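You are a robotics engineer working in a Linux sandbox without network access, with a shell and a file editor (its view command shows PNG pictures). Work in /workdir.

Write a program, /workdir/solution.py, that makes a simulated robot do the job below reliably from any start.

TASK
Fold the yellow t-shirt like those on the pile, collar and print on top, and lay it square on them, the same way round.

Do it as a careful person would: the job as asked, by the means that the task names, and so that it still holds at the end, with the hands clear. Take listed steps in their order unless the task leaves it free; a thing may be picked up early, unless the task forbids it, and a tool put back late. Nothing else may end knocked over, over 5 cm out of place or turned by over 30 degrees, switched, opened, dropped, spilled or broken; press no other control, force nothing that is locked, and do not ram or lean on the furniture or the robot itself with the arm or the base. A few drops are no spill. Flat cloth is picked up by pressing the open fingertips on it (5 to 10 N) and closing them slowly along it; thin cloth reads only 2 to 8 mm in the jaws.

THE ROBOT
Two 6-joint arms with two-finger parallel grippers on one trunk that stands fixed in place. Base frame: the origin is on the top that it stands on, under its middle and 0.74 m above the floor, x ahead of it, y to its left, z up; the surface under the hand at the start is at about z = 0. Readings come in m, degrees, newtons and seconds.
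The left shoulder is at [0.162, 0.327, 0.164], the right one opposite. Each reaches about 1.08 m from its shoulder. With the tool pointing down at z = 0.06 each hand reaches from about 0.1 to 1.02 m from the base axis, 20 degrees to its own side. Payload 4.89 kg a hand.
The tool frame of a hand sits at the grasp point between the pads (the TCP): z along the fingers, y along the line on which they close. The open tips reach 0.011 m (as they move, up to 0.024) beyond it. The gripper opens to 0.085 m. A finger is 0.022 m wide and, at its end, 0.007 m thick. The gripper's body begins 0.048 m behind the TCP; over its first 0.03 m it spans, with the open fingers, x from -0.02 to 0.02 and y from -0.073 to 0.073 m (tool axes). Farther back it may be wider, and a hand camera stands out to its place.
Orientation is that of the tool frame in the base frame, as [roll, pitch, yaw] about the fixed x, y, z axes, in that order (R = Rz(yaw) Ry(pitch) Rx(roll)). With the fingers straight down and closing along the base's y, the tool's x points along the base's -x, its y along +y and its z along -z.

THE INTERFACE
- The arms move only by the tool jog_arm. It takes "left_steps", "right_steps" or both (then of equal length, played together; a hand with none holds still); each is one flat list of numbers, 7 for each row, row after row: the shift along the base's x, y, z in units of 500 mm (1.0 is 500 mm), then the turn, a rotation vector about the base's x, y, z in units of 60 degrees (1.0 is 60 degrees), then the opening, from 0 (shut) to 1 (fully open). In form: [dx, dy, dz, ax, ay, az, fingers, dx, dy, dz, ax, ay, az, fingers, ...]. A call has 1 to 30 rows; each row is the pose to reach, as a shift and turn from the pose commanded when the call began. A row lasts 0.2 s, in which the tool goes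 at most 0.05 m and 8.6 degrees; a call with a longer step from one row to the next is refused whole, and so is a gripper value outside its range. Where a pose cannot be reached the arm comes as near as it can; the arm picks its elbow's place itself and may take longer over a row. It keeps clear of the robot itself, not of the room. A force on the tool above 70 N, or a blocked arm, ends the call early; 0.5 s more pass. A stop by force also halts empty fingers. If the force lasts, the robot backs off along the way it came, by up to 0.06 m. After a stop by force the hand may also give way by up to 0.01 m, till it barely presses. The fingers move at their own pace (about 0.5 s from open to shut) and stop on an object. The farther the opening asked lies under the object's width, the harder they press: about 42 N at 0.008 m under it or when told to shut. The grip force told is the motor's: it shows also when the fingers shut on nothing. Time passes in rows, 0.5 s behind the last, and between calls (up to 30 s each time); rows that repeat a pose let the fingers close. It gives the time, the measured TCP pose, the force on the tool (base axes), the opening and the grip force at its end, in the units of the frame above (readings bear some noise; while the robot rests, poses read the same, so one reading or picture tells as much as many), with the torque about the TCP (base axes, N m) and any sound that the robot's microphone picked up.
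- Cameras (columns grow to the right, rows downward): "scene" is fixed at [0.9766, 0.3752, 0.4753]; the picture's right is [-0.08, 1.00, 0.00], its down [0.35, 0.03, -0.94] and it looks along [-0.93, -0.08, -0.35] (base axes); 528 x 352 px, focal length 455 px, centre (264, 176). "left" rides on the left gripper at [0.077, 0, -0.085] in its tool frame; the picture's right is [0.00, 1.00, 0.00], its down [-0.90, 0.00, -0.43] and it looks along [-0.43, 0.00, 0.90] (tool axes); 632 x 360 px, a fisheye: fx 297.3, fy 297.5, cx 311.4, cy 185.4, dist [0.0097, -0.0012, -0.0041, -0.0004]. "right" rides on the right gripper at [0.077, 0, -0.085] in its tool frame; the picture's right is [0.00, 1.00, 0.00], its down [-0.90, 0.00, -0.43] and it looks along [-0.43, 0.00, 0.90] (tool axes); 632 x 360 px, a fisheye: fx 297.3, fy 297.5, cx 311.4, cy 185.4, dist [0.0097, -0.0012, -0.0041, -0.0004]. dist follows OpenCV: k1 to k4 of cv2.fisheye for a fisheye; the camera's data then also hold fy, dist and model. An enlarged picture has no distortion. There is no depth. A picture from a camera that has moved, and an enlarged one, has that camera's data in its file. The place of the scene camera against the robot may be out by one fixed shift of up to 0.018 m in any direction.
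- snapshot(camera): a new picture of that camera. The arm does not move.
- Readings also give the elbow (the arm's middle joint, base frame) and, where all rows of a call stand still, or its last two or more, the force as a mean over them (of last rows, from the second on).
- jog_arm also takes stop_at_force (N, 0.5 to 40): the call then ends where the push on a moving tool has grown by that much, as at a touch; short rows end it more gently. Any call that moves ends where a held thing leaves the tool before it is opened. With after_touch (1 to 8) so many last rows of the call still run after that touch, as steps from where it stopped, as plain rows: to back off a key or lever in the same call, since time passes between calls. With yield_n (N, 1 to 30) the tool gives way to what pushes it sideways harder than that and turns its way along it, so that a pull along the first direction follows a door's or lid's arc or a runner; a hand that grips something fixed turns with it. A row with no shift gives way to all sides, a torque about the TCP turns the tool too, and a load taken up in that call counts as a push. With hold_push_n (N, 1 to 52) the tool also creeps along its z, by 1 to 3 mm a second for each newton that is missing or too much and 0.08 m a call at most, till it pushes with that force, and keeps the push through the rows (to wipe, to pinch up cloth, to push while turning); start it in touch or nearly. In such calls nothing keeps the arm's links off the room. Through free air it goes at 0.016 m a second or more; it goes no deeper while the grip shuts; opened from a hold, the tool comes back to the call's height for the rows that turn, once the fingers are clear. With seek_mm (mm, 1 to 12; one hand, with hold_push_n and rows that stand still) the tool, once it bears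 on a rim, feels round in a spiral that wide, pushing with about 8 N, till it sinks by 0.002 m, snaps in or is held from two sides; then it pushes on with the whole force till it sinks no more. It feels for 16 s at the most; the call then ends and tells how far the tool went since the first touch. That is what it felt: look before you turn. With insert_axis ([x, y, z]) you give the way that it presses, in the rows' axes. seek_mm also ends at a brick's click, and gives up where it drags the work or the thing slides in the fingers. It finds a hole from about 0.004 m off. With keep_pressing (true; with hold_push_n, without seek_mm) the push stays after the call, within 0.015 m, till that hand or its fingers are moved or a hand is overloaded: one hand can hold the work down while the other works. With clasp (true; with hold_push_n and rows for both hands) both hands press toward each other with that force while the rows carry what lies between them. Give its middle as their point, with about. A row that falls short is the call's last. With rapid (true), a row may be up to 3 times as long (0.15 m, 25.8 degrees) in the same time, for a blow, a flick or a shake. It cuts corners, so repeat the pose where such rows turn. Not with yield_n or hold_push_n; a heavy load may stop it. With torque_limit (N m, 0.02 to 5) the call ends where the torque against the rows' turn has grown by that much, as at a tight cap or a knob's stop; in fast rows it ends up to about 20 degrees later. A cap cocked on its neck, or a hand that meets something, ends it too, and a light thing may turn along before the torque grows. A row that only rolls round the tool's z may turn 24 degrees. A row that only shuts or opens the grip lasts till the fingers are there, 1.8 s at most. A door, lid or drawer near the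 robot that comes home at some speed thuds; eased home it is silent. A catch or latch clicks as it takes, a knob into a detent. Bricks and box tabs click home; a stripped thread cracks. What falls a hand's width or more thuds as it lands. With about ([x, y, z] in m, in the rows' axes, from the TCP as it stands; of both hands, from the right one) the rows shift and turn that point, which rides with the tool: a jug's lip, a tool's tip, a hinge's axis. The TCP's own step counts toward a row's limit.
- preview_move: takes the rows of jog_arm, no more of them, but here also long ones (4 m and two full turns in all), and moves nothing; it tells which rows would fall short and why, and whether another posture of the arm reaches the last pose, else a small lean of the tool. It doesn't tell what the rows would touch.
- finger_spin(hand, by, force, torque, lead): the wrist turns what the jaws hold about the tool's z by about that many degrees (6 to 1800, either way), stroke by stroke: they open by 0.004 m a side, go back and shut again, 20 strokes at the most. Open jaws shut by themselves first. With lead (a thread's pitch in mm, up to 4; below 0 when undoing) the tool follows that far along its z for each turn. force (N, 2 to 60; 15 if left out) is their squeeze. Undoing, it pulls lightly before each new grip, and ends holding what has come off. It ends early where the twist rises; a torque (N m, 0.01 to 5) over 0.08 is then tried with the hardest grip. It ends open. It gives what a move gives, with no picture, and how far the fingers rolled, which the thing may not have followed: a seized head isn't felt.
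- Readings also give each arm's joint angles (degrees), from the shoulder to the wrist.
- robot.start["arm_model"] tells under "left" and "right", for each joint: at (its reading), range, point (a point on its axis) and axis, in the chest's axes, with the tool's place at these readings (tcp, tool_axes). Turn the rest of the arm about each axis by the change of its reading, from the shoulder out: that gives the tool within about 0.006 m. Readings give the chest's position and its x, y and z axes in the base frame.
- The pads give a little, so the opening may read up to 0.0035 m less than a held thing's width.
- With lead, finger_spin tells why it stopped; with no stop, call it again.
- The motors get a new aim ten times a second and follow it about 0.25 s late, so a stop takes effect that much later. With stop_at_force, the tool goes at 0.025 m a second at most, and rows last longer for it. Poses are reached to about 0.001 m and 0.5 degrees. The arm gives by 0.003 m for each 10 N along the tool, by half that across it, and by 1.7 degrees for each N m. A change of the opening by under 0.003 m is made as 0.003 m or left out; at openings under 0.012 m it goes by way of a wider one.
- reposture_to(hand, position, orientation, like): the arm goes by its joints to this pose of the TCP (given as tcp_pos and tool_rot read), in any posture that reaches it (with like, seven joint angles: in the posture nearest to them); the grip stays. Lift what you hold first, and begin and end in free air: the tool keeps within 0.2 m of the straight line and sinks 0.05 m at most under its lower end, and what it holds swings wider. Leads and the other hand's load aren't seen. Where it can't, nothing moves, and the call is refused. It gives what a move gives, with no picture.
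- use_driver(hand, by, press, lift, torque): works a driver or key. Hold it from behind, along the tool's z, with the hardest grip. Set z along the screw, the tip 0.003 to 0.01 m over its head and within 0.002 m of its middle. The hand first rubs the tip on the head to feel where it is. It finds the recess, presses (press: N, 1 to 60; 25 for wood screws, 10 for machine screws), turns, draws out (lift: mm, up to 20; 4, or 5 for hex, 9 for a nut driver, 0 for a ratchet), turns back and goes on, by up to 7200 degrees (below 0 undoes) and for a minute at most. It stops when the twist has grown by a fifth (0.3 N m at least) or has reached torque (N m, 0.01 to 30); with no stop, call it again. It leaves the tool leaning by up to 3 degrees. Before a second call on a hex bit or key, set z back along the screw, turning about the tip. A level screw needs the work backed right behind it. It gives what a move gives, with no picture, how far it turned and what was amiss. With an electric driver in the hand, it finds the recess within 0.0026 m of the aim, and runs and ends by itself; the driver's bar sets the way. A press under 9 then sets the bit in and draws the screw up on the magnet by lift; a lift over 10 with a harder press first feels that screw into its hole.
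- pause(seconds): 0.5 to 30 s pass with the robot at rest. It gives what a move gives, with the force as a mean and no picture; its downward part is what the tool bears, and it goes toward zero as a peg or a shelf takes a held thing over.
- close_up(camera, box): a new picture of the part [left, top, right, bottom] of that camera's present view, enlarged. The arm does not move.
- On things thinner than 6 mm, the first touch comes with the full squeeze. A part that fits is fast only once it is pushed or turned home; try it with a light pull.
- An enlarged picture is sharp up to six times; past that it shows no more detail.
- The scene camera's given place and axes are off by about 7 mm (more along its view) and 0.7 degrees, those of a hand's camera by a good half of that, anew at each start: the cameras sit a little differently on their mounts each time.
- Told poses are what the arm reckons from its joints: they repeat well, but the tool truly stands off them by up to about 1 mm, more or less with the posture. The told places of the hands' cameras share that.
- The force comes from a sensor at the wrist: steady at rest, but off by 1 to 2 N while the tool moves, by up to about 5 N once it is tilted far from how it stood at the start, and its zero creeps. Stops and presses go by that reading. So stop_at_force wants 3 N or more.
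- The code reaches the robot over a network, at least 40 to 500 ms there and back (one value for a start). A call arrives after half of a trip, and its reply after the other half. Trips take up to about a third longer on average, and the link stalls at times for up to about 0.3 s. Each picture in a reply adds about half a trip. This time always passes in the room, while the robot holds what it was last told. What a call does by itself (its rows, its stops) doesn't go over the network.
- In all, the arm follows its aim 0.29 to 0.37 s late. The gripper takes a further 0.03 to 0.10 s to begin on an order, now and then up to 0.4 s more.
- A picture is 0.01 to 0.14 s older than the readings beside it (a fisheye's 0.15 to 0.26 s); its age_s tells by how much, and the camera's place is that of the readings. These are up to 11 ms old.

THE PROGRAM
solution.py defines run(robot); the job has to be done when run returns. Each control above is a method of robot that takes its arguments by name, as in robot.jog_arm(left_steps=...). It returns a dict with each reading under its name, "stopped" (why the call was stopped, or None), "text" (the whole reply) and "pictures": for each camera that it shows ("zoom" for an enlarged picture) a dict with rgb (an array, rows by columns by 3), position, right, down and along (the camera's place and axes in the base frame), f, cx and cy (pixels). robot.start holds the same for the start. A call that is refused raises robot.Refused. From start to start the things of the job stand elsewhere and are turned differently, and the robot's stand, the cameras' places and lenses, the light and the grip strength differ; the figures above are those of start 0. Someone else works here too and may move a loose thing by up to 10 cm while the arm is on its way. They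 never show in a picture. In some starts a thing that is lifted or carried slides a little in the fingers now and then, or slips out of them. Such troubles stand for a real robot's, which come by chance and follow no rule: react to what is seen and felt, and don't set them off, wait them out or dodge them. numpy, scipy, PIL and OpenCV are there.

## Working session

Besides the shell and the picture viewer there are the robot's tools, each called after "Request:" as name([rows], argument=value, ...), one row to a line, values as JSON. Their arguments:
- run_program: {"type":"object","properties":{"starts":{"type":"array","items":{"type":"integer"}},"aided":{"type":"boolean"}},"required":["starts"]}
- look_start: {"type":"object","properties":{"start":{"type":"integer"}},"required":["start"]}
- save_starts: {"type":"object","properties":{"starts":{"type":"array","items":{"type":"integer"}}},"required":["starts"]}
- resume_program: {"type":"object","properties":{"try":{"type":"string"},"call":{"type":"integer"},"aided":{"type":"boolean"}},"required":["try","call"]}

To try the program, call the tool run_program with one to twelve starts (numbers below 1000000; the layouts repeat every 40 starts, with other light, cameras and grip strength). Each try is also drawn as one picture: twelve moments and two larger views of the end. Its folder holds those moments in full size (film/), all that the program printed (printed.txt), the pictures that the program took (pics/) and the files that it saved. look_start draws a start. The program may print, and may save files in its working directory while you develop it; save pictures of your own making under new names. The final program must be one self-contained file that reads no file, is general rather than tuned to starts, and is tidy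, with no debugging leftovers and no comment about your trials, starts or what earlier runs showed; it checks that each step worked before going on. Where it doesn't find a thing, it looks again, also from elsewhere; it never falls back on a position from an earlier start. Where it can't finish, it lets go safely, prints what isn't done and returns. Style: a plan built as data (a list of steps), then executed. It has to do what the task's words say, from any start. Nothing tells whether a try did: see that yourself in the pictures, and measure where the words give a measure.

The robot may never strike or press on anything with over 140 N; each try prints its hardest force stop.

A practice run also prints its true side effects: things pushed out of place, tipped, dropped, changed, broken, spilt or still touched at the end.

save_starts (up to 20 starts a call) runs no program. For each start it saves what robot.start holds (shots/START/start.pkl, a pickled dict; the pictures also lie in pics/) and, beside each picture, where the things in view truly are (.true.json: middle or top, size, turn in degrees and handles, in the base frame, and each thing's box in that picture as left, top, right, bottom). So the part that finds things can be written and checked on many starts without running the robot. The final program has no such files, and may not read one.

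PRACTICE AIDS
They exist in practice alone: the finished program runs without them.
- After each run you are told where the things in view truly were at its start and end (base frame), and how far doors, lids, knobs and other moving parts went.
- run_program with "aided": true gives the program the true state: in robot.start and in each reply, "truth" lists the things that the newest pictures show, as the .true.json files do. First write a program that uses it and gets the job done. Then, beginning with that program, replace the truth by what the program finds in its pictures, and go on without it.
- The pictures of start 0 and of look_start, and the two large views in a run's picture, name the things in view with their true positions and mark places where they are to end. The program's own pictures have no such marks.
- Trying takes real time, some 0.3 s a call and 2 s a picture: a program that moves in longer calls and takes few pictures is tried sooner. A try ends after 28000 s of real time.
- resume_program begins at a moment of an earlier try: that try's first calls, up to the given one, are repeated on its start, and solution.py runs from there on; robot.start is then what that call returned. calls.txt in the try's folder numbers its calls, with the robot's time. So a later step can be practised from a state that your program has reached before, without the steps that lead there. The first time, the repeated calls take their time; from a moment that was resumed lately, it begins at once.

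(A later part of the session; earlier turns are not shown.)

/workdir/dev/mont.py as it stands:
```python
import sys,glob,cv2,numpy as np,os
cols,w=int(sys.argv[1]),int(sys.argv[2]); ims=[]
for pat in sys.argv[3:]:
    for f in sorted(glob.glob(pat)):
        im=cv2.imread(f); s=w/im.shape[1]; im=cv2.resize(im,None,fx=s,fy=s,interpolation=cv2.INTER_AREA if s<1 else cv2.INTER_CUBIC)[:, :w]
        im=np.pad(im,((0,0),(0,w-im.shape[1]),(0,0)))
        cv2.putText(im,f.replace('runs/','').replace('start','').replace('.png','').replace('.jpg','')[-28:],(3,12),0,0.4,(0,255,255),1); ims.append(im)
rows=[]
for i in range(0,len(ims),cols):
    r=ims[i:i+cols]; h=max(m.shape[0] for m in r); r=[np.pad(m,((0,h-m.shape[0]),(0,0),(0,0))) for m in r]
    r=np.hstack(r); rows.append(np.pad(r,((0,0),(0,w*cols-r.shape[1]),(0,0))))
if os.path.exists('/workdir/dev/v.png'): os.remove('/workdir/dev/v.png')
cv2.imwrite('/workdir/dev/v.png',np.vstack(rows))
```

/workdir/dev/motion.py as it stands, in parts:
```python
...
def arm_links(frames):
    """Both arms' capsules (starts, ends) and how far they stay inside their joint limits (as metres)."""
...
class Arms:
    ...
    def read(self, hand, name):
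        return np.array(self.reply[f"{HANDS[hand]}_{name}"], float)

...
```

View /workdir/dev/v2.png

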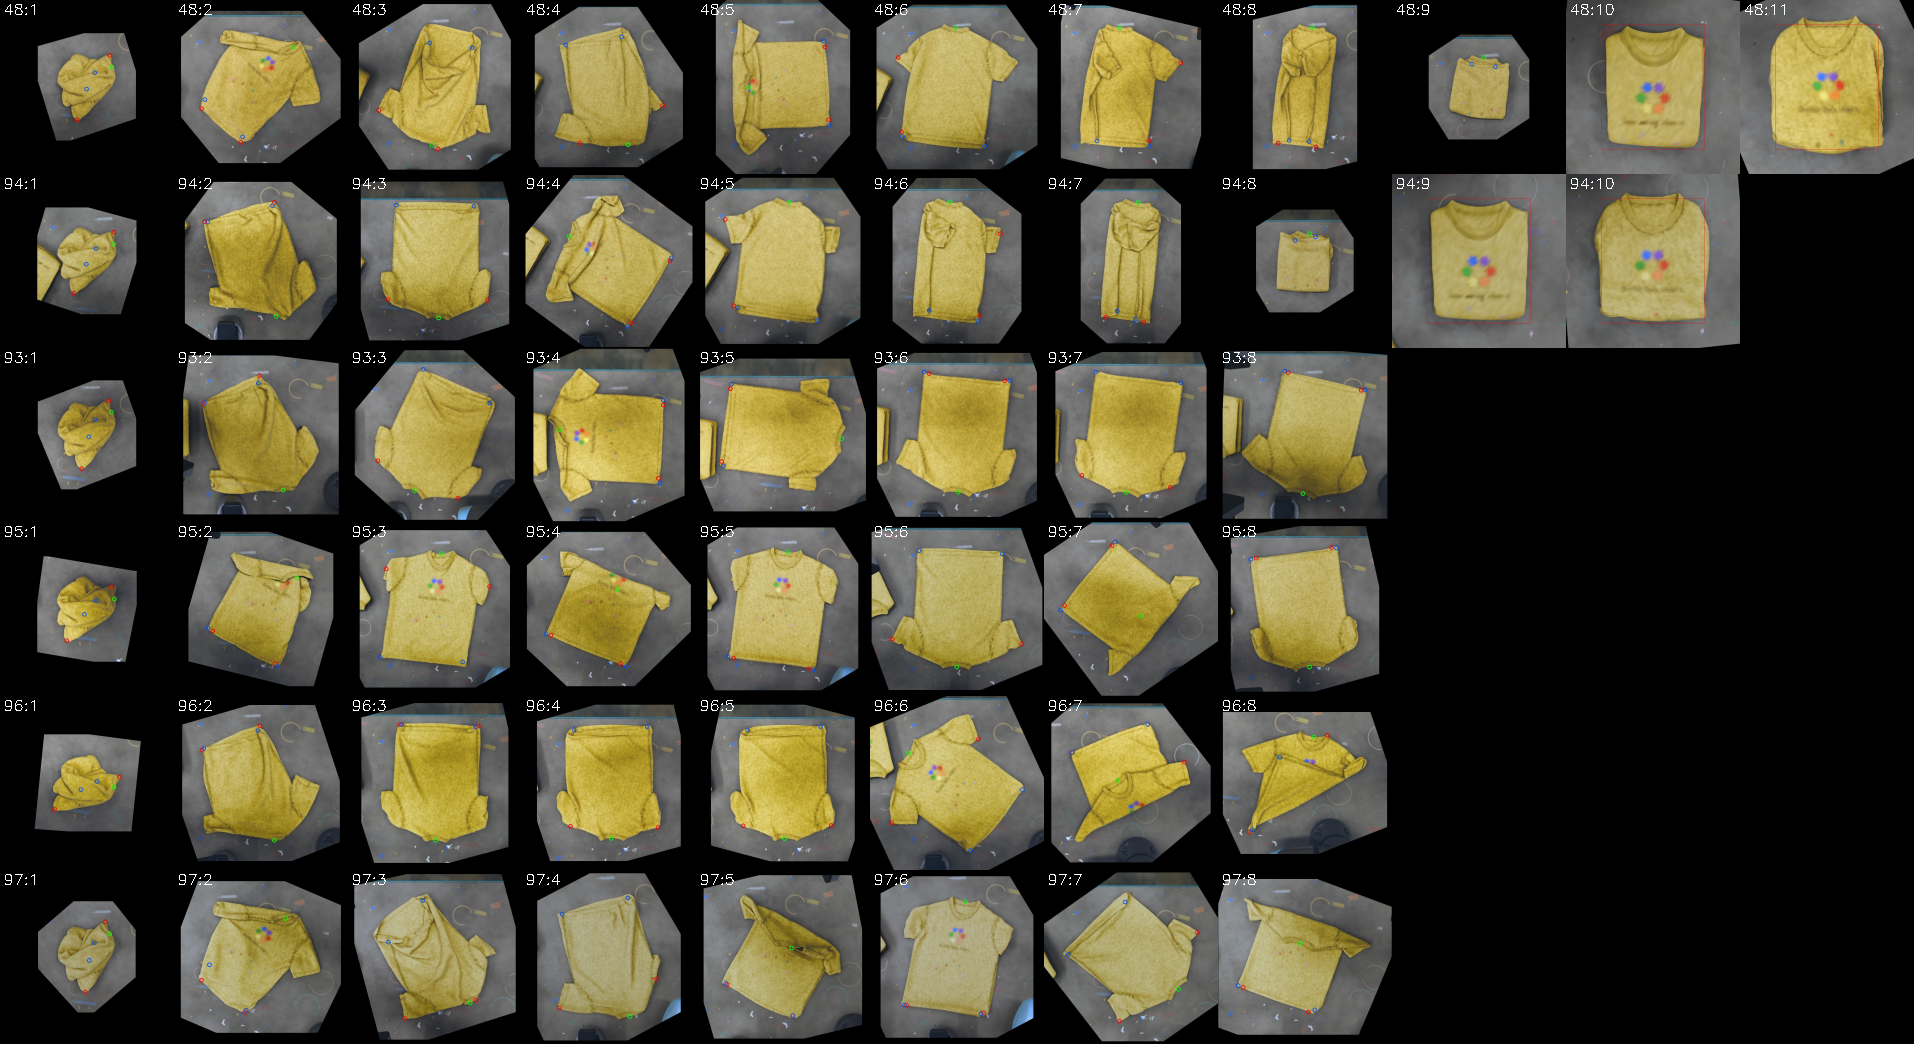

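View /workdir/dev/v.png

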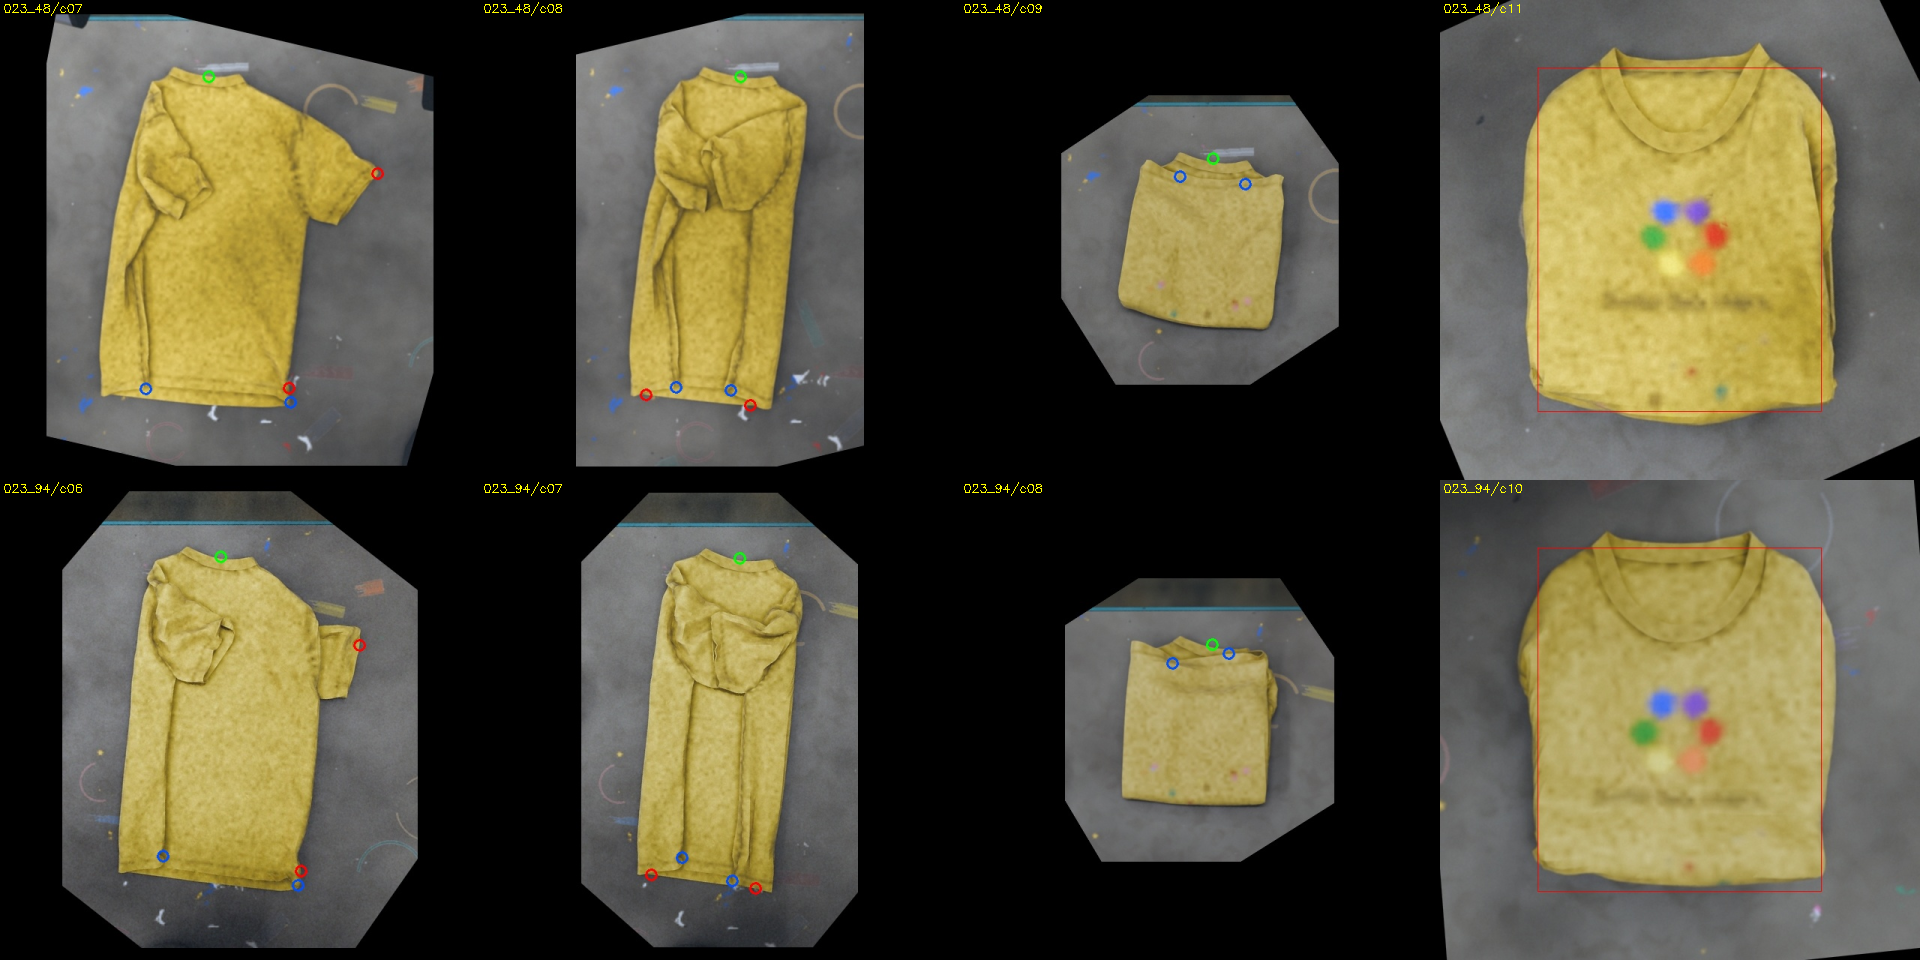

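```bash
cd /workdir; cat > dev/grips.py <<'E'
import re,glob,sys
for f in sorted(glob.glob(f'/workdir/runs/{sys.argv[1]}_*/log.txt')):
    L=[l for l in open(f).read().split('\n')]; out=[]; prev=None
    g=lambda s:[tuple(map(float,x)) for x in re.findall(r'([-\d.]+)\] F\[[^,]*,[^,]*, ([-\d.]+)\] w([\d.]+) g([\d.]+)',s)]
    for l in L:
        a=g(l)
        if len(a)==2:
            low=a[0][0]<0.036 and a[0][2]<0.012
            if low and prev and (prev[0][2]>0.02 or prev[0][0]<0.036): out.append(('' if prev[0][2]>0.02 else '>')+','.join(f"{x[2]*1000:.1f}/{x[3]:.0f}" for x in a))
            prev=a
    print(f.split('start')[1][:3],' '.join(o for i,o in enumerate(out) if '>' in o or i+1<len(out) and '>' in out[i+1]),'n',sum('>' not in o for o in out))
E
python3 dev/grips.py 023; for k in 47 93; do grep '^LOOK' runs/023_start$k/log.txt | sed 's/.*pile//; s/(.*//' | tr '\n' ' '; echo; done; cd dev; python3 - <<'E'
from job import *
f=np.array([[0.089,0.093,0.109,-105,0,25,.3],[0.026,-0.182,0.114,75,0,-25,.3]])
for y,r in ((75,-25),(-105,25)):
    f[1,YAW],f[1,ROLL]=y,r; a,b,s=arm_links(f); print(b[1,2],a[1,3],b[1,3],b[1,4])
E
cd ..; grep survey runs/023_start94/log.txt; python3 dev/mont.py 2 900 runs/023_start94/pics/00[36]_right.png runs/023_start94/film/02*.png runs/023_start94/pics/000_scene.png
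```

```text
45/ 2.4/33,4.3/7 >2.4/34,1.9/34 3.2/5,2.9/6 >2.4/33,3.2/3 >2.4/34,2.4/33 3.2/6,3.6/5 >2.4/34,2.9/33 4.3/4,4.0/8 >3.2/10,3.6/6 >3.6/4,3.2/34 4.3/7,4.0/8 >4.3/9,4.0/7 >4.3/7,4.3/7 4.3/4,2.4/34 >4.3/5,2.4/34 >4.0/6,2.4/34 3.6/7,4.0/5 >3.6/7,4.0/6 >3.2/34,3.2/34 n 8
47/ 4.1/4,2.9/28 >2.3/28,2.9/28 4.1/6,2.3/28 >4.3/5,2.3/28 >4.1/6,2.3/28 2.9/28,4.3/4 >2.9/28,3.5/27 4.9/6,2.3/28 >4.3/5,2.3/28 >4.9/4,2.3/28 3.5/4,4.1/3 >3.2/6,3.2/4 >3.2/7,2.3/28 5.5/6,3.2/28 >4.1/9,3.2/27 >3.2/28,3.2/27 4.3/4,4.3/5 >4.3/4,4.3/5 >4.1/5,4.3/5 n 8
48/ 4.3/5,3.6/22 >4.3/2,3.6/21 >4.0/6,3.6/21 4.8/4,4.0/2 >4.8/3,3.2/8 >4.3/3,3.6/3 3.2/5,4.3/3 >3.6/3,4.3/4 >2.9/9,4.3/4 4.8/4,4.0/3 >3.6/4,3.6/8 >3.2/20,4.0/3 4.3/4,3.6/3 >4.0/3,4.0/4 >3.6/9,4.0/4 3.6/5,2.9/3 >2.4/21,2.4/21 2.9/2,3.2/4 >1.9/21,3.6/3 >1.9/21,2.4/20 6.7/4,6.5/4 >4.8/5,4.0/21 >4.8/4,4.0/21 n 9
49/ 4.4/7,3.9/8 >2.9/32,3.1/32 2.1/32,2.9/9 >2.1/32,2.3/32 4.4/9,4.4/6 >3.9/32,4.7/5 >3.9/31,4.7/5 3.1/32,4.7/5 >3.1/32,4.7/3 >3.1/32,3.9/8 4.4/32,2.3/6 >4.4/32,2.1/32 4.4/8,3.9/4 >3.6/32,2.9/32 2.9/5,4.4/4 >2.1/32,2.3/31 4.4/8,3.9/11 >3.9/10,4.4/7 >3.9/7,4.4/6 n 8
50/ 4.4/5,5.6/8 >3.7/10,4.1/6 >3.0/40,3.3/40 4.4/5,1.5/40 >3.7/12,1.5/39 >3.3/40,1.5/40 3.7/5,4.4/8 >2.2/40,4.4/7 >2.2/40,4.4/7 3.7/6,4.1/4 >3.0/40,3.7/7 >3.0/40,3.7/8 5.2/6,4.1/5 >4.8/10,3.3/10 >3.7/40,2.2/40 3.0/39,4.1/8 >3.0/40,4.1/5 >3.0/40,4.1/6 n 8
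51/ 3.2/31,4.0/6 >3.2/31,3.6/6 >3.2/31,2.9/31 3.2/3,3.6/4 >2.4/31,3.6/11 >2.4/30,3.6/8 3.2/31,3.6/4 >3.2/31,2.9/31 4.3/6,2.4/30 >4.3/6,2.4/31 >4.3/6,2.4/31 4.0/30,4.8/6 >4.0/31,5.3/5 >4.0/31,4.8/7 n 8
92/ 4.8/7,4.0/4 >4.8/5,2.8/34 >4.0/13,2.8/34 2.8/4,3.6/4 >2.8/12,2.8/34 >2.4/33,2.8/34 4.0/5,3.2/34 >4.0/5,3.2/34 >2.8/34,3.2/34 3.6/34,5.2/7 >3.6/33,3.6/33 4.0/4,4.8/6 >3.2/3,4.8/5 >2.4/34,4.4/9 4.8/5,3.6/34 >4.0/8,3.6/34 >4.4/7,3.6/34 4.0/4,2.4/34 >3.6/4,2.4/34 >2.4/34,2.4/34 3.2/34,4.8/7 >3.2/34,3.6/34 n 8
93/ 3.0/33,4.8/7 >3.0/33,4.4/10 >3.0/33,4.8/7 3.0/33,3.3/4 >3.0/33,3.0/32 2.2/33,3.3/6 >2.2/32,3.0/12 >2.2/33,3.0/12 4.1/7,4.4/10 >3.3/33,4.4/6 >3.3/33,4.8/5 2.2/32,3.7/7 >2.2/33,3.3/8 >2.2/33,3.7/3 3.7/7,3.7/8 >3.0/32,3.7/8 >3.0/33,3.3/8 2.2/34,3.3/5 >2.2/32,2.2/33 3.0/5,4.8/8 >3.0/12,4.4/9 >3.0/12,4.8/5 n 8
94/ 2.9/42,4.3/5 >2.9/42,4.1/8 >2.9/42,3.5/16 2.9/12,2.0/42 >2.3/42,2.0/43 3.2/4,4.1/15 >2.3/42,4.1/14 3.2/42,4.1/12 >3.2/42,3.5/18 2.3/12,2.9/8 >2.3/13,2.3/42 3.5/11,2.3/42 >4.1/5,2.3/42 >3.5/7,2.3/42 2.3/42,7.2/11 >2.3/42,4.1/41 n 8
95/ 4.3/6,5.3/4 >2.8/23,4.0/23 5.6/4,4.7/4 >3.7/23,3.7/4 >3.7/22,3.1/23 4.3/3,4.0/23 >2.8/8,4.0/23 >3.1/9,4.0/23 5.3/3,4.7/4 >4.3/5,3.7/23 >4.7/4,3.7/23 4.7/6,4.3/5 >4.0/23,3.7/23 2.5/23,4.0/2 >2.5/23,3.7/3 >2.5/23,2.8/22 5.6/5,4.3/3 >4.3/7,4.0/7 >4.7/5,3.1/23 3.7/23,4.7/3 >3.7/23,3.1/23 n 8
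96/ 3.5/5,2.7/13 >2.4/37,2.7/13 2.7/17,3.5/6 >2.7/17,2.7/37 3.2/4,3.5/4 >2.4/36,2.7/37 3.2/6,3.5/7 >3.2/4,3.5/8 >3.2/8,2.7/36 2.4/10,2.7/37 >2.4/36,2.7/36 0.8/1,2.4/8 >1.6/0,2.4/6 >1.1/0,2.4/15 n 7
97/ 4.0/6,5.2/6 >4.0/3,4.4/4 >3.2/8,3.6/23 2.8/5,3.6/6 >2.4/23,4.0/3 >2.4/23,3.2/22 3.2/7,2.4/23 >3.2/3,2.4/23 >3.2/6,2.4/23 4.0/5,4.8/3 >3.2/23,3.6/3 >3.2/23,3.2/4 3.6/5,2.8/4 >3.2/23,2.4/23 4.0/23,4.4/6 >4.0/23,4.0/3 >4.0/23,3.6/10 n 8
 [0.479 0.31 ] -148.436   [0.479 0.31 ] -148.436   [0.479 0.31 ] -148.436   [0.479 0.31 ] -148.436   [0.479 0.31 ] -148.436   [0.479 0.31 ] -148.436   [0.479 0.31 ] -148.436   [0.479 0.31 ] -148.436  
 [0.295 0.236] 179.946   [0.296 0.236] 178.452   [0.296 0.236] 178.452   [0.295 0.236] 179.987   [0.3   0.251] 173.622   [0.3   0.251] 173.532   [0.3   0.252] 173.745   [0.3   0.251] 173.753  
[-0.079 -0.586  0.555] [ 0.032 -0.586  0.555] [-0.088 -0.586  0.555] [ 0.054 -0.255  0.345]
[-0.079 -0.586  0.555] [ 0.032 -0.586  0.555] [-0.088 -0.586  0.555] [ 0.054 -0.255  0.345]
survey [ 0.262 -0.02 ] 0.0 [0.337 0.266] 149.139 best -30.0 3.671
```

View /workdir/dev/v.png

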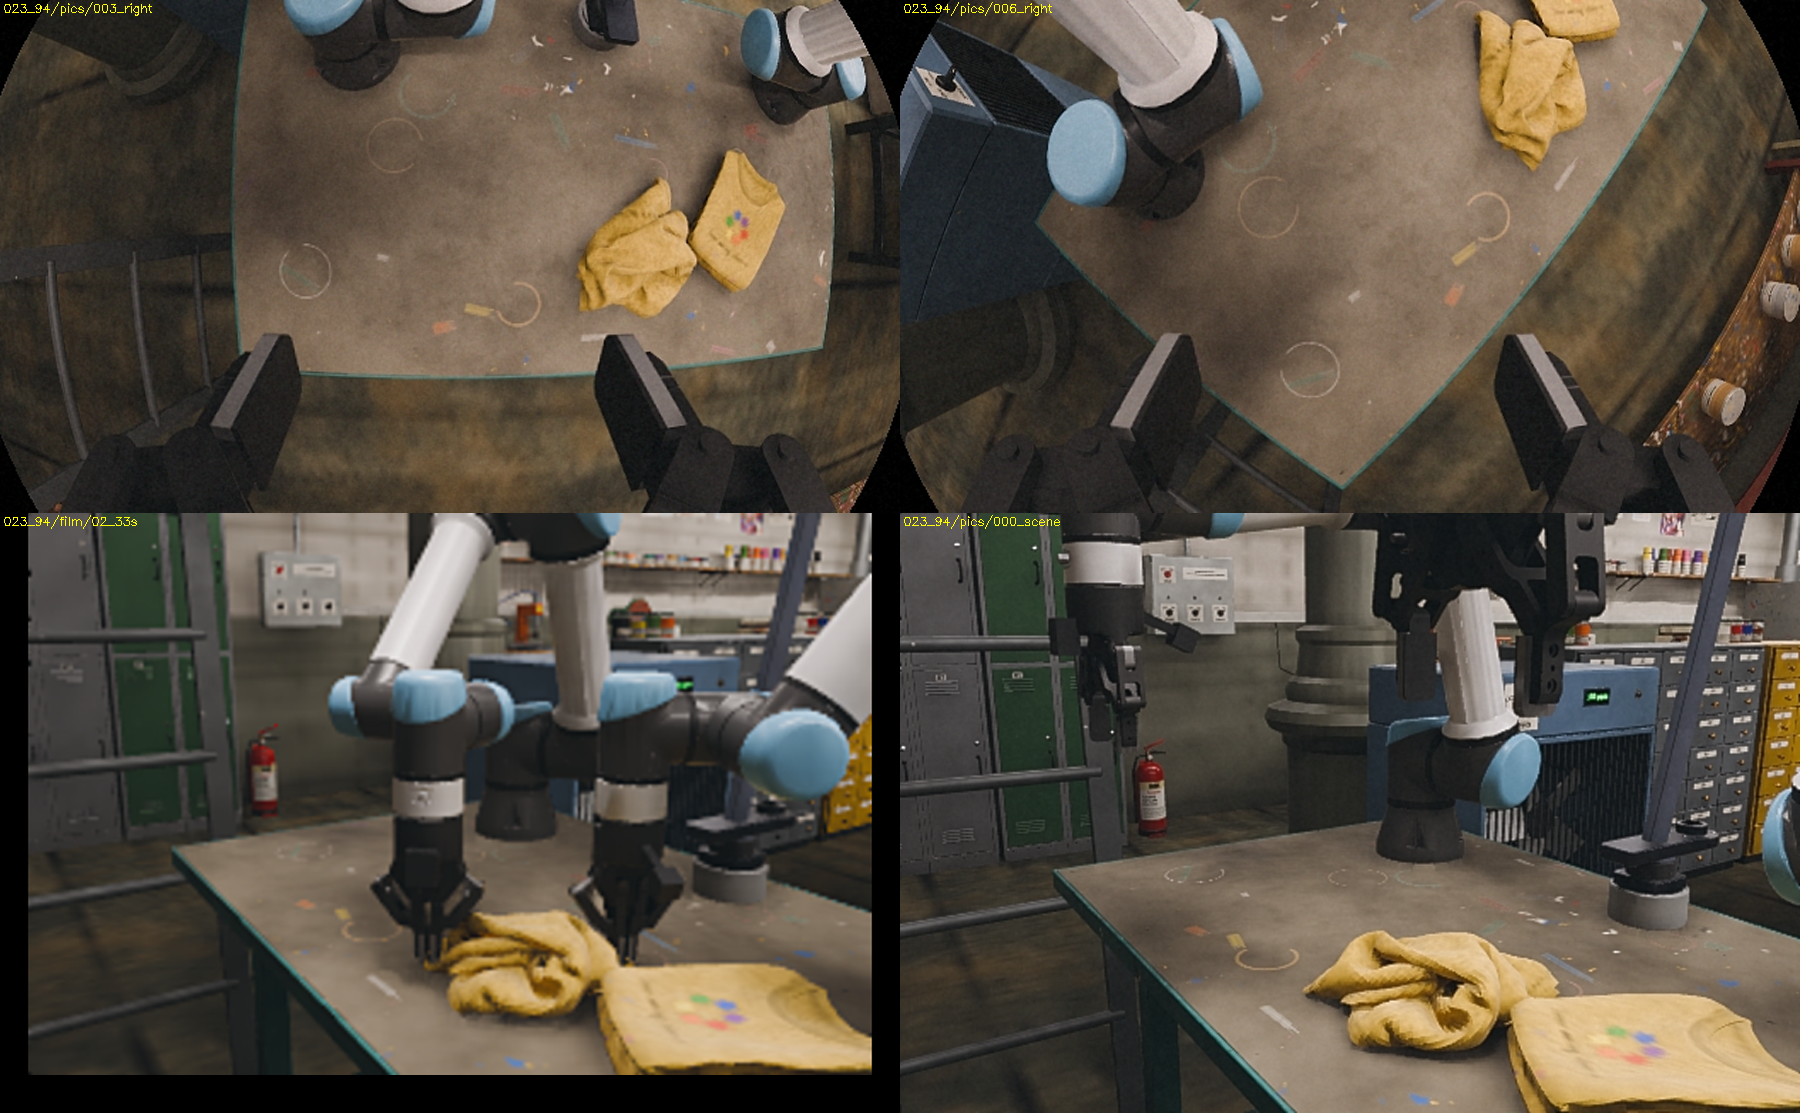

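```bash
cd /workdir; ls; ls dev; wc -l dev/*.py; cat solution.py; cat dev/motion.py
```

```text
dev
pics
runs
shots
solution.py
start0
__pycache__
data.py
dev.py
fake.py
grips.py
job.py
kin.py
lib.py
logs.sh
mont.py
motion.py
sheet.py
sheet0.png
sheet0.py
sheet1.png
sheet2.png
sheet3.png
shirt.py
side.py
site_.py
stroke.py
t1.py
t2.py
t3.py
t4.py
t5.py
t6.py
t7.py
t8.py
t9.py
truth.py
v.png
v2.png
vision.py
x.py
   16 dev/data.py
   33 dev/dev.py
   17 dev/fake.py
   11 dev/grips.py
  323 dev/job.py
   28 dev/kin.py
  105 dev/lib.py
   13 dev/mont.py
  202 dev/motion.py
   11 dev/sheet.py
   17 dev/sheet0.py
   51 dev/shirt.py
    3 dev/side.py
  121 dev/site_.py
  177 dev/stroke.py
   12 dev/t1.py
   43 dev/t2.py
   33 dev/t3.py
   10 dev/t4.py
   14 dev/t5.py
   15 dev/t6.py
   10 dev/t7.py
   10 dev/t8.py
   13 dev/t9.py
    6 dev/truth.py
  287 dev/vision.py
   77 dev/x.py
 1658 total
import sys,os,traceback; sys.path.insert(0,'/workdir/dev')
from job import *
def run(robot):
    k=dev.start(); SHOULDER[0]=(30,55,85)[k%3]; DRAG[0]=(0.09,0.15)[(k//40)%2]
    try:
        j=Job(robot); j.survey(); j.flatten(); j.fold_side(1); j.fold_side(-1); j.fold_in_half(); j.stack()
    except Exception: traceback.print_exc(file=sys.stdout)
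import numpy as np
from scipy.spatial.transform import Rotation

# ---------------------------------------------------------------- arms
# A hand's pose is [x, y, z, yaw, pitch, roll, opening]; a "frame" stacks the left and the right pose.
HANDS = ("left", "right")
SIDE = np.array([1.0, -1.0])
X, Y, Z, YAW, PITCH, ROLL, GRIP = range(7)
UP = np.array([0.0, 0.0, 1.0])
BASES = np.array([[0.06, 0.42, 0.164], [0.06, -0.42, 0.164]])
JAW_SPAN = 0.085
# Capsules: base, shoulder, upper arm, elbow, forearm, two wrist links, hand, knuckles, camera, fingers.
LINK_RADIUS = np.array([0.07, 0.06, 0.06, 0.065, 0.04, 0.04, 0.04, 0.04, 0.028, 0.025, 0.018])
MAST = np.array([[[0.0, 0.0, 0.0], [-0.03, 0.0, 0.0]], [[0.0, 0.0, 0.09], [-0.05, 0.0, 1.0]]])
MAST_RADIUS = np.array([0.05, 0.035])
SELF_PAIRS = np.array([(i, j) for i in range(6, 11) for j in range(3)]).T
KEEP_CLEAR = 0.028


def dot(a, b):
    return np.sum(a * b, -1)


def norm(v):
    return np.sqrt(dot(v, v))


def unit(v):
    return v / np.maximum(norm(v), 1e-9)[..., None]


def heading(degrees):
    a = np.radians(degrees)
    return np.stack([np.cos(a), np.sin(a)], -1)


def bearing(v):
    return np.degrees(np.arctan2(v[..., 1], v[..., 0]))


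def wrap(degrees, period=360.0):
    return (degrees + period / 2) % period - period / 2


def across(v):
    """The vector turned a quarter turn to its left."""
    return np.stack([-v[..., 1], v[..., 0]], -1)


def tool_axes(pose):
    """The tool's axes as the columns of a matrix; pitch tips the fingers forward, roll to the left."""
    cy, cp, cr = np.moveaxis(np.cos(np.radians(pose[..., YAW:GRIP])), -1, 0)
    sy, sp, sr = np.moveaxis(np.sin(np.radians(pose[..., YAW:GRIP])), -1, 0)
    ahead, left = np.stack([cy, sy, 0 * cy], -1), np.stack([-sy, cy, 0 * cy], -1)
    y = cr[..., None] * left + sr[..., None] * UP
    down = sr[..., None] * left - cr[..., None] * UP
    z = cp[..., None] * down + sp[..., None] * ahead
    return np.stack([np.cross(y, z), y, z], -1)


def tip_reach(opening):
    """How far the fingertips stand beyond the TCP."""
    return np.interp(opening, [0, 0.25, 0.5, 0.75, 1], [0.0238, 0.0238, 0.022, 0.0174, 0.0102])


def segment_gap(a0, a1, b0, b1):
    u, v, w = a1 - a0, b1 - b0, a0 - b0
    uu, uv, vv, uw, vw = dot(u, u), dot(u, v), dot(v, v), dot(u, w), dot(v, w)
    s = np.clip((uv * vw - vv * uw) / np.maximum(uu * vv - uv * uv, 1e-12), 0, 1)
    t = np.clip((uv * s + vw) / vv, 0, 1)
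    s = np.clip((uv * t - uw) / uu, 0, 1)
    return norm(w + s[..., None] * u - t[..., None] * v)


def arm_links(frames):
    """Both arms' capsules (starts, ends) and how far they stay inside their joint limits (as metres)."""
    axes, tcp, side = tool_axes(frames), frames[..., :3], SIDE[:, None]
    x, y, z = axes[..., 0], axes[..., 1], axes[..., 2]
    wrist = tcp - 0.242 * z
    radius = norm((wrist - BASES)[..., :2])
    azimuth = bearing(wrist - BASES) + SIDE * np.degrees(np.arcsin(np.minimum(0.134 / radius, 1)))
    out = np.concatenate([heading(azimuth), 0 * radius[..., None]], -1)
    inward = side * np.cross(out, UP)
    link = unit(side * np.cross(inward, z))
    fore_end = wrist - 0.1 * link - 0.127 * inward
    r, h = dot(fore_end - BASES, out), fore_end[..., 2] - BASES[:, 2]
    span = np.hypot(r, h)
    bend = np.arccos(np.clip((span ** 2 - 0.425 ** 2 - 0.392 ** 2) / (2 * 0.425 * 0.392), -1, 1))
    lean = np.arctan2(r, h) - np.arctan2(0.392 * np.sin(bend), 0.425 + 0.392 * np.cos(bend))
    elbow = BASES + 0.425 * (np.sin(lean)[..., None] * out + np.cos(lean)[..., None] * UP)
    twist = np.degrees(np.arctan2(dot(y, link), -dot(x, link)))
    twist = azimuth - frames[..., YAW] + wrap(twist - azimuth + frames[..., YAW])
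    base, half = BASES + 0 * tcp, 0.025 + 0.025 * frames[..., GRIP:]
    knuckle, camera = tcp - 0.06 * z, tcp - 0.095 * z + 0.075 * x
    links = [(base - 0.164 * UP, base), (base, base + 0.158 * inward),
             (base + 0.138 * inward, elbow + 0.138 * inward), (elbow + 0.027 * inward, elbow + 0.147 * inward),
             (elbow, fore_end), (fore_end - 0.02 * inward, fore_end + 0.12 * inward),
             (wrist - 0.11 * link, wrist + 0.01 * link), (wrist - 0.02 * z, tcp - 0.09 * z),
             (knuckle - half * y, knuckle + half * y), (camera - 0.01 * y, camera + 0.01 * y),
             (tcp - 0.05 * z, tcp + 0.012 * z)]
    slack = np.min([0.805 - span, span - 0.15, radius - 0.15, (168 - abs(twist)) / 500,
                    (np.degrees(lean) + 49) / 500, (0.9 - abs(dot(inward, z))) / 5], 0)
    return np.stack([a for a, _ in links], -2), np.stack([b for _, b in links], -2), slack


def margins(frames):
    """For each frame the room that the left arm has, that the right arm has, and that is left between them."""
    a, b, slack = arm_links(frames)
    i, j = SELF_PAIRS
    own = segment_gap(a[..., i, :], b[..., i, :], a[..., j, :], b[..., j, :]) - LINK_RADIUS[i] - LINK_RADIUS[j]
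    mast = segment_gap(a[..., 2:, None, :], b[..., 2:, None, :], *MAST) - LINK_RADIUS[2:, None] - MAST_RADIUS
    table = np.minimum(a, b)[..., 4:10, 2] - LINK_RADIUS[4:10]
    other = segment_gap(a[..., 0, :, None, :], b[..., 0, :, None, :], a[..., 1, None, :, :], b[..., 1, None, :, :])
    other = (other - LINK_RADIUS[:, None] - LINK_RADIUS).min((-1, -2))
    alone = np.min([slack, own.min(-1) - KEEP_CLEAR, mast.min((-1, -2)) - KEEP_CLEAR, table.min(-1) - 0.01], 0)
    return np.concatenate([alone, other[..., None] - KEEP_CLEAR], -1)


def clearance(frames):
    return margins(frames).min(-1)


def overreach(frames, table):
    """How far the arms get out over the table's rim, where furniture may stand."""
    places = np.concatenate(arm_links(frames)[:2], -2)[..., :2]
    beyond = np.minimum(table.outside(places) - 0.07, norm(places - BASES[:, None, :2]) - 0.5)
    return beyond.max((-1, -2)).clip(0)


def rows_through(frames, step, turn=None):
    """Frames in straight steps no longer than step (m) and turn (degrees), without the first."""
    turn = turn or step * 165
    rows = []
    for a, b in zip(frames[:-1], frames[1:]):
        d = b - a
        n = int(np.ceil(max(norm(d[:, :3]).max() / step, norm(d[:, YAW:GRIP]).max() / turn, 1) - 1e-6))
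        rows += [a + d * (k + 1) / n for k in range(n)]
    return np.array(rows)


class Blocked(Exception):
    """A motion did not get where it was meant to."""


class Arms:
    def __init__(self, robot):
        self.robot = robot
        self.reply = robot.start
        self.frame, self.trail = np.zeros((2, 7)), []
        self.frame[:, GRIP] = [0.0 if self.read(h, "grip_force") > 5 else min(self.read(h, "gripper_width") / JAW_SPAN, 1)
                               for h in (0, 1)]
        self.resync()

    def read(self, hand, name):
        return np.array(self.reply[f"{HANDS[hand]}_{name}"], float)

    def resync(self):
        """Takes the measured poses as the commanded ones."""
        for h in (0, 1):
            axes = Rotation.from_euler("xyz", self.read(h, "tool_rot"), degrees=True).as_matrix()
            y = axes[:, 1]
            yaw = bearing(y) - 90
            ahead = np.append(heading(yaw), 0)
            near = bearing(self.read(h, "tcp_pos") - BASES[h]) + 15 * SIDE[h]
            near = self.frame[h, YAW] if self.frame[h, :3].any() else near
            pitch = np.degrees(np.arcsin(np.clip(axes[:, 2] @ ahead, -1, 1)))
            self.frame[h, :GRIP] = [*self.read(h, "tcp_pos"), near + wrap(yaw - near), pitch, np.degrees(np.arcsin(y[2]))]

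    def steps(self, rows):
        shift = (rows[..., :3] - self.frame[:, :3]) / 0.5
        turn = tool_axes(rows) @ np.swapaxes(tool_axes(self.frame), -1, -2)
        turn = Rotation.from_matrix(turn.reshape(-1, 3, 3)).as_rotvec(degrees=True).reshape(shift.shape) / 60
        flat = np.concatenate([shift, turn, np.clip(rows[..., GRIP:], 0, 1)], -1)
        return {f"{name}_steps": flat[:, h].ravel().round(5).tolist() for h, name in enumerate(HANDS)}

    def play(self, rows, **options):
        """Plays rows; True if the hands got to the last one."""
        rows = np.asarray(rows)
        while len(rows):
            turned = abs(rows[:30, :, YAW] - self.frame[:, YAW]).max(-1) > 150
            n = turned.argmax() if turned.any() else 30
            part, rows = rows[:n], rows[n:]
            self.reply = self.robot.jog_arm(**self.steps(part), **options)
            self.frame = part[-1].copy()
            self.trace()
            off = max(norm(self.read(h, "tcp_pos") - self.frame[h, :3]) for h in (0, 1))
            if self.reply["stopped"] or "out of reach" in self.reply["text"] or off > 0.025:
                self.resync()
                self.trail += list(part[:norm(part[..., :3] - self.frame[:, :3]).sum(-1).argmin()])
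                return False
            self.trail += list(part)
        return True

    def move(self, frames, step=0.048, **options):
        rows = rows_through([self.frame, *frames], step)
        if not self.play(rows, **options, **({"rapid": True} if step > 0.05 else {})):
            raise Blocked(self.reply["stopped"] or "a hand fell short")

    def trace(self):
        import time
        self.t0 = getattr(self, 't0', time.time()); r = self.reply
        print(f"  [{time.time()-self.t0:.0f}s t={r['time_s']}]", *[f"{h[0]}:{np.round(r[h+'_tcp_pos'],3).tolist()} F{r[h+'_wrist_force']} w{r[h+'_gripper_width']} g{r[h+'_grip_force']}" for h in HANDS], (r['stopped'] or '')[:90], *[l for l in r['text'].split('\n') if 'reach' in l or 'sound' in l or 'hear' in l], flush=True)
```

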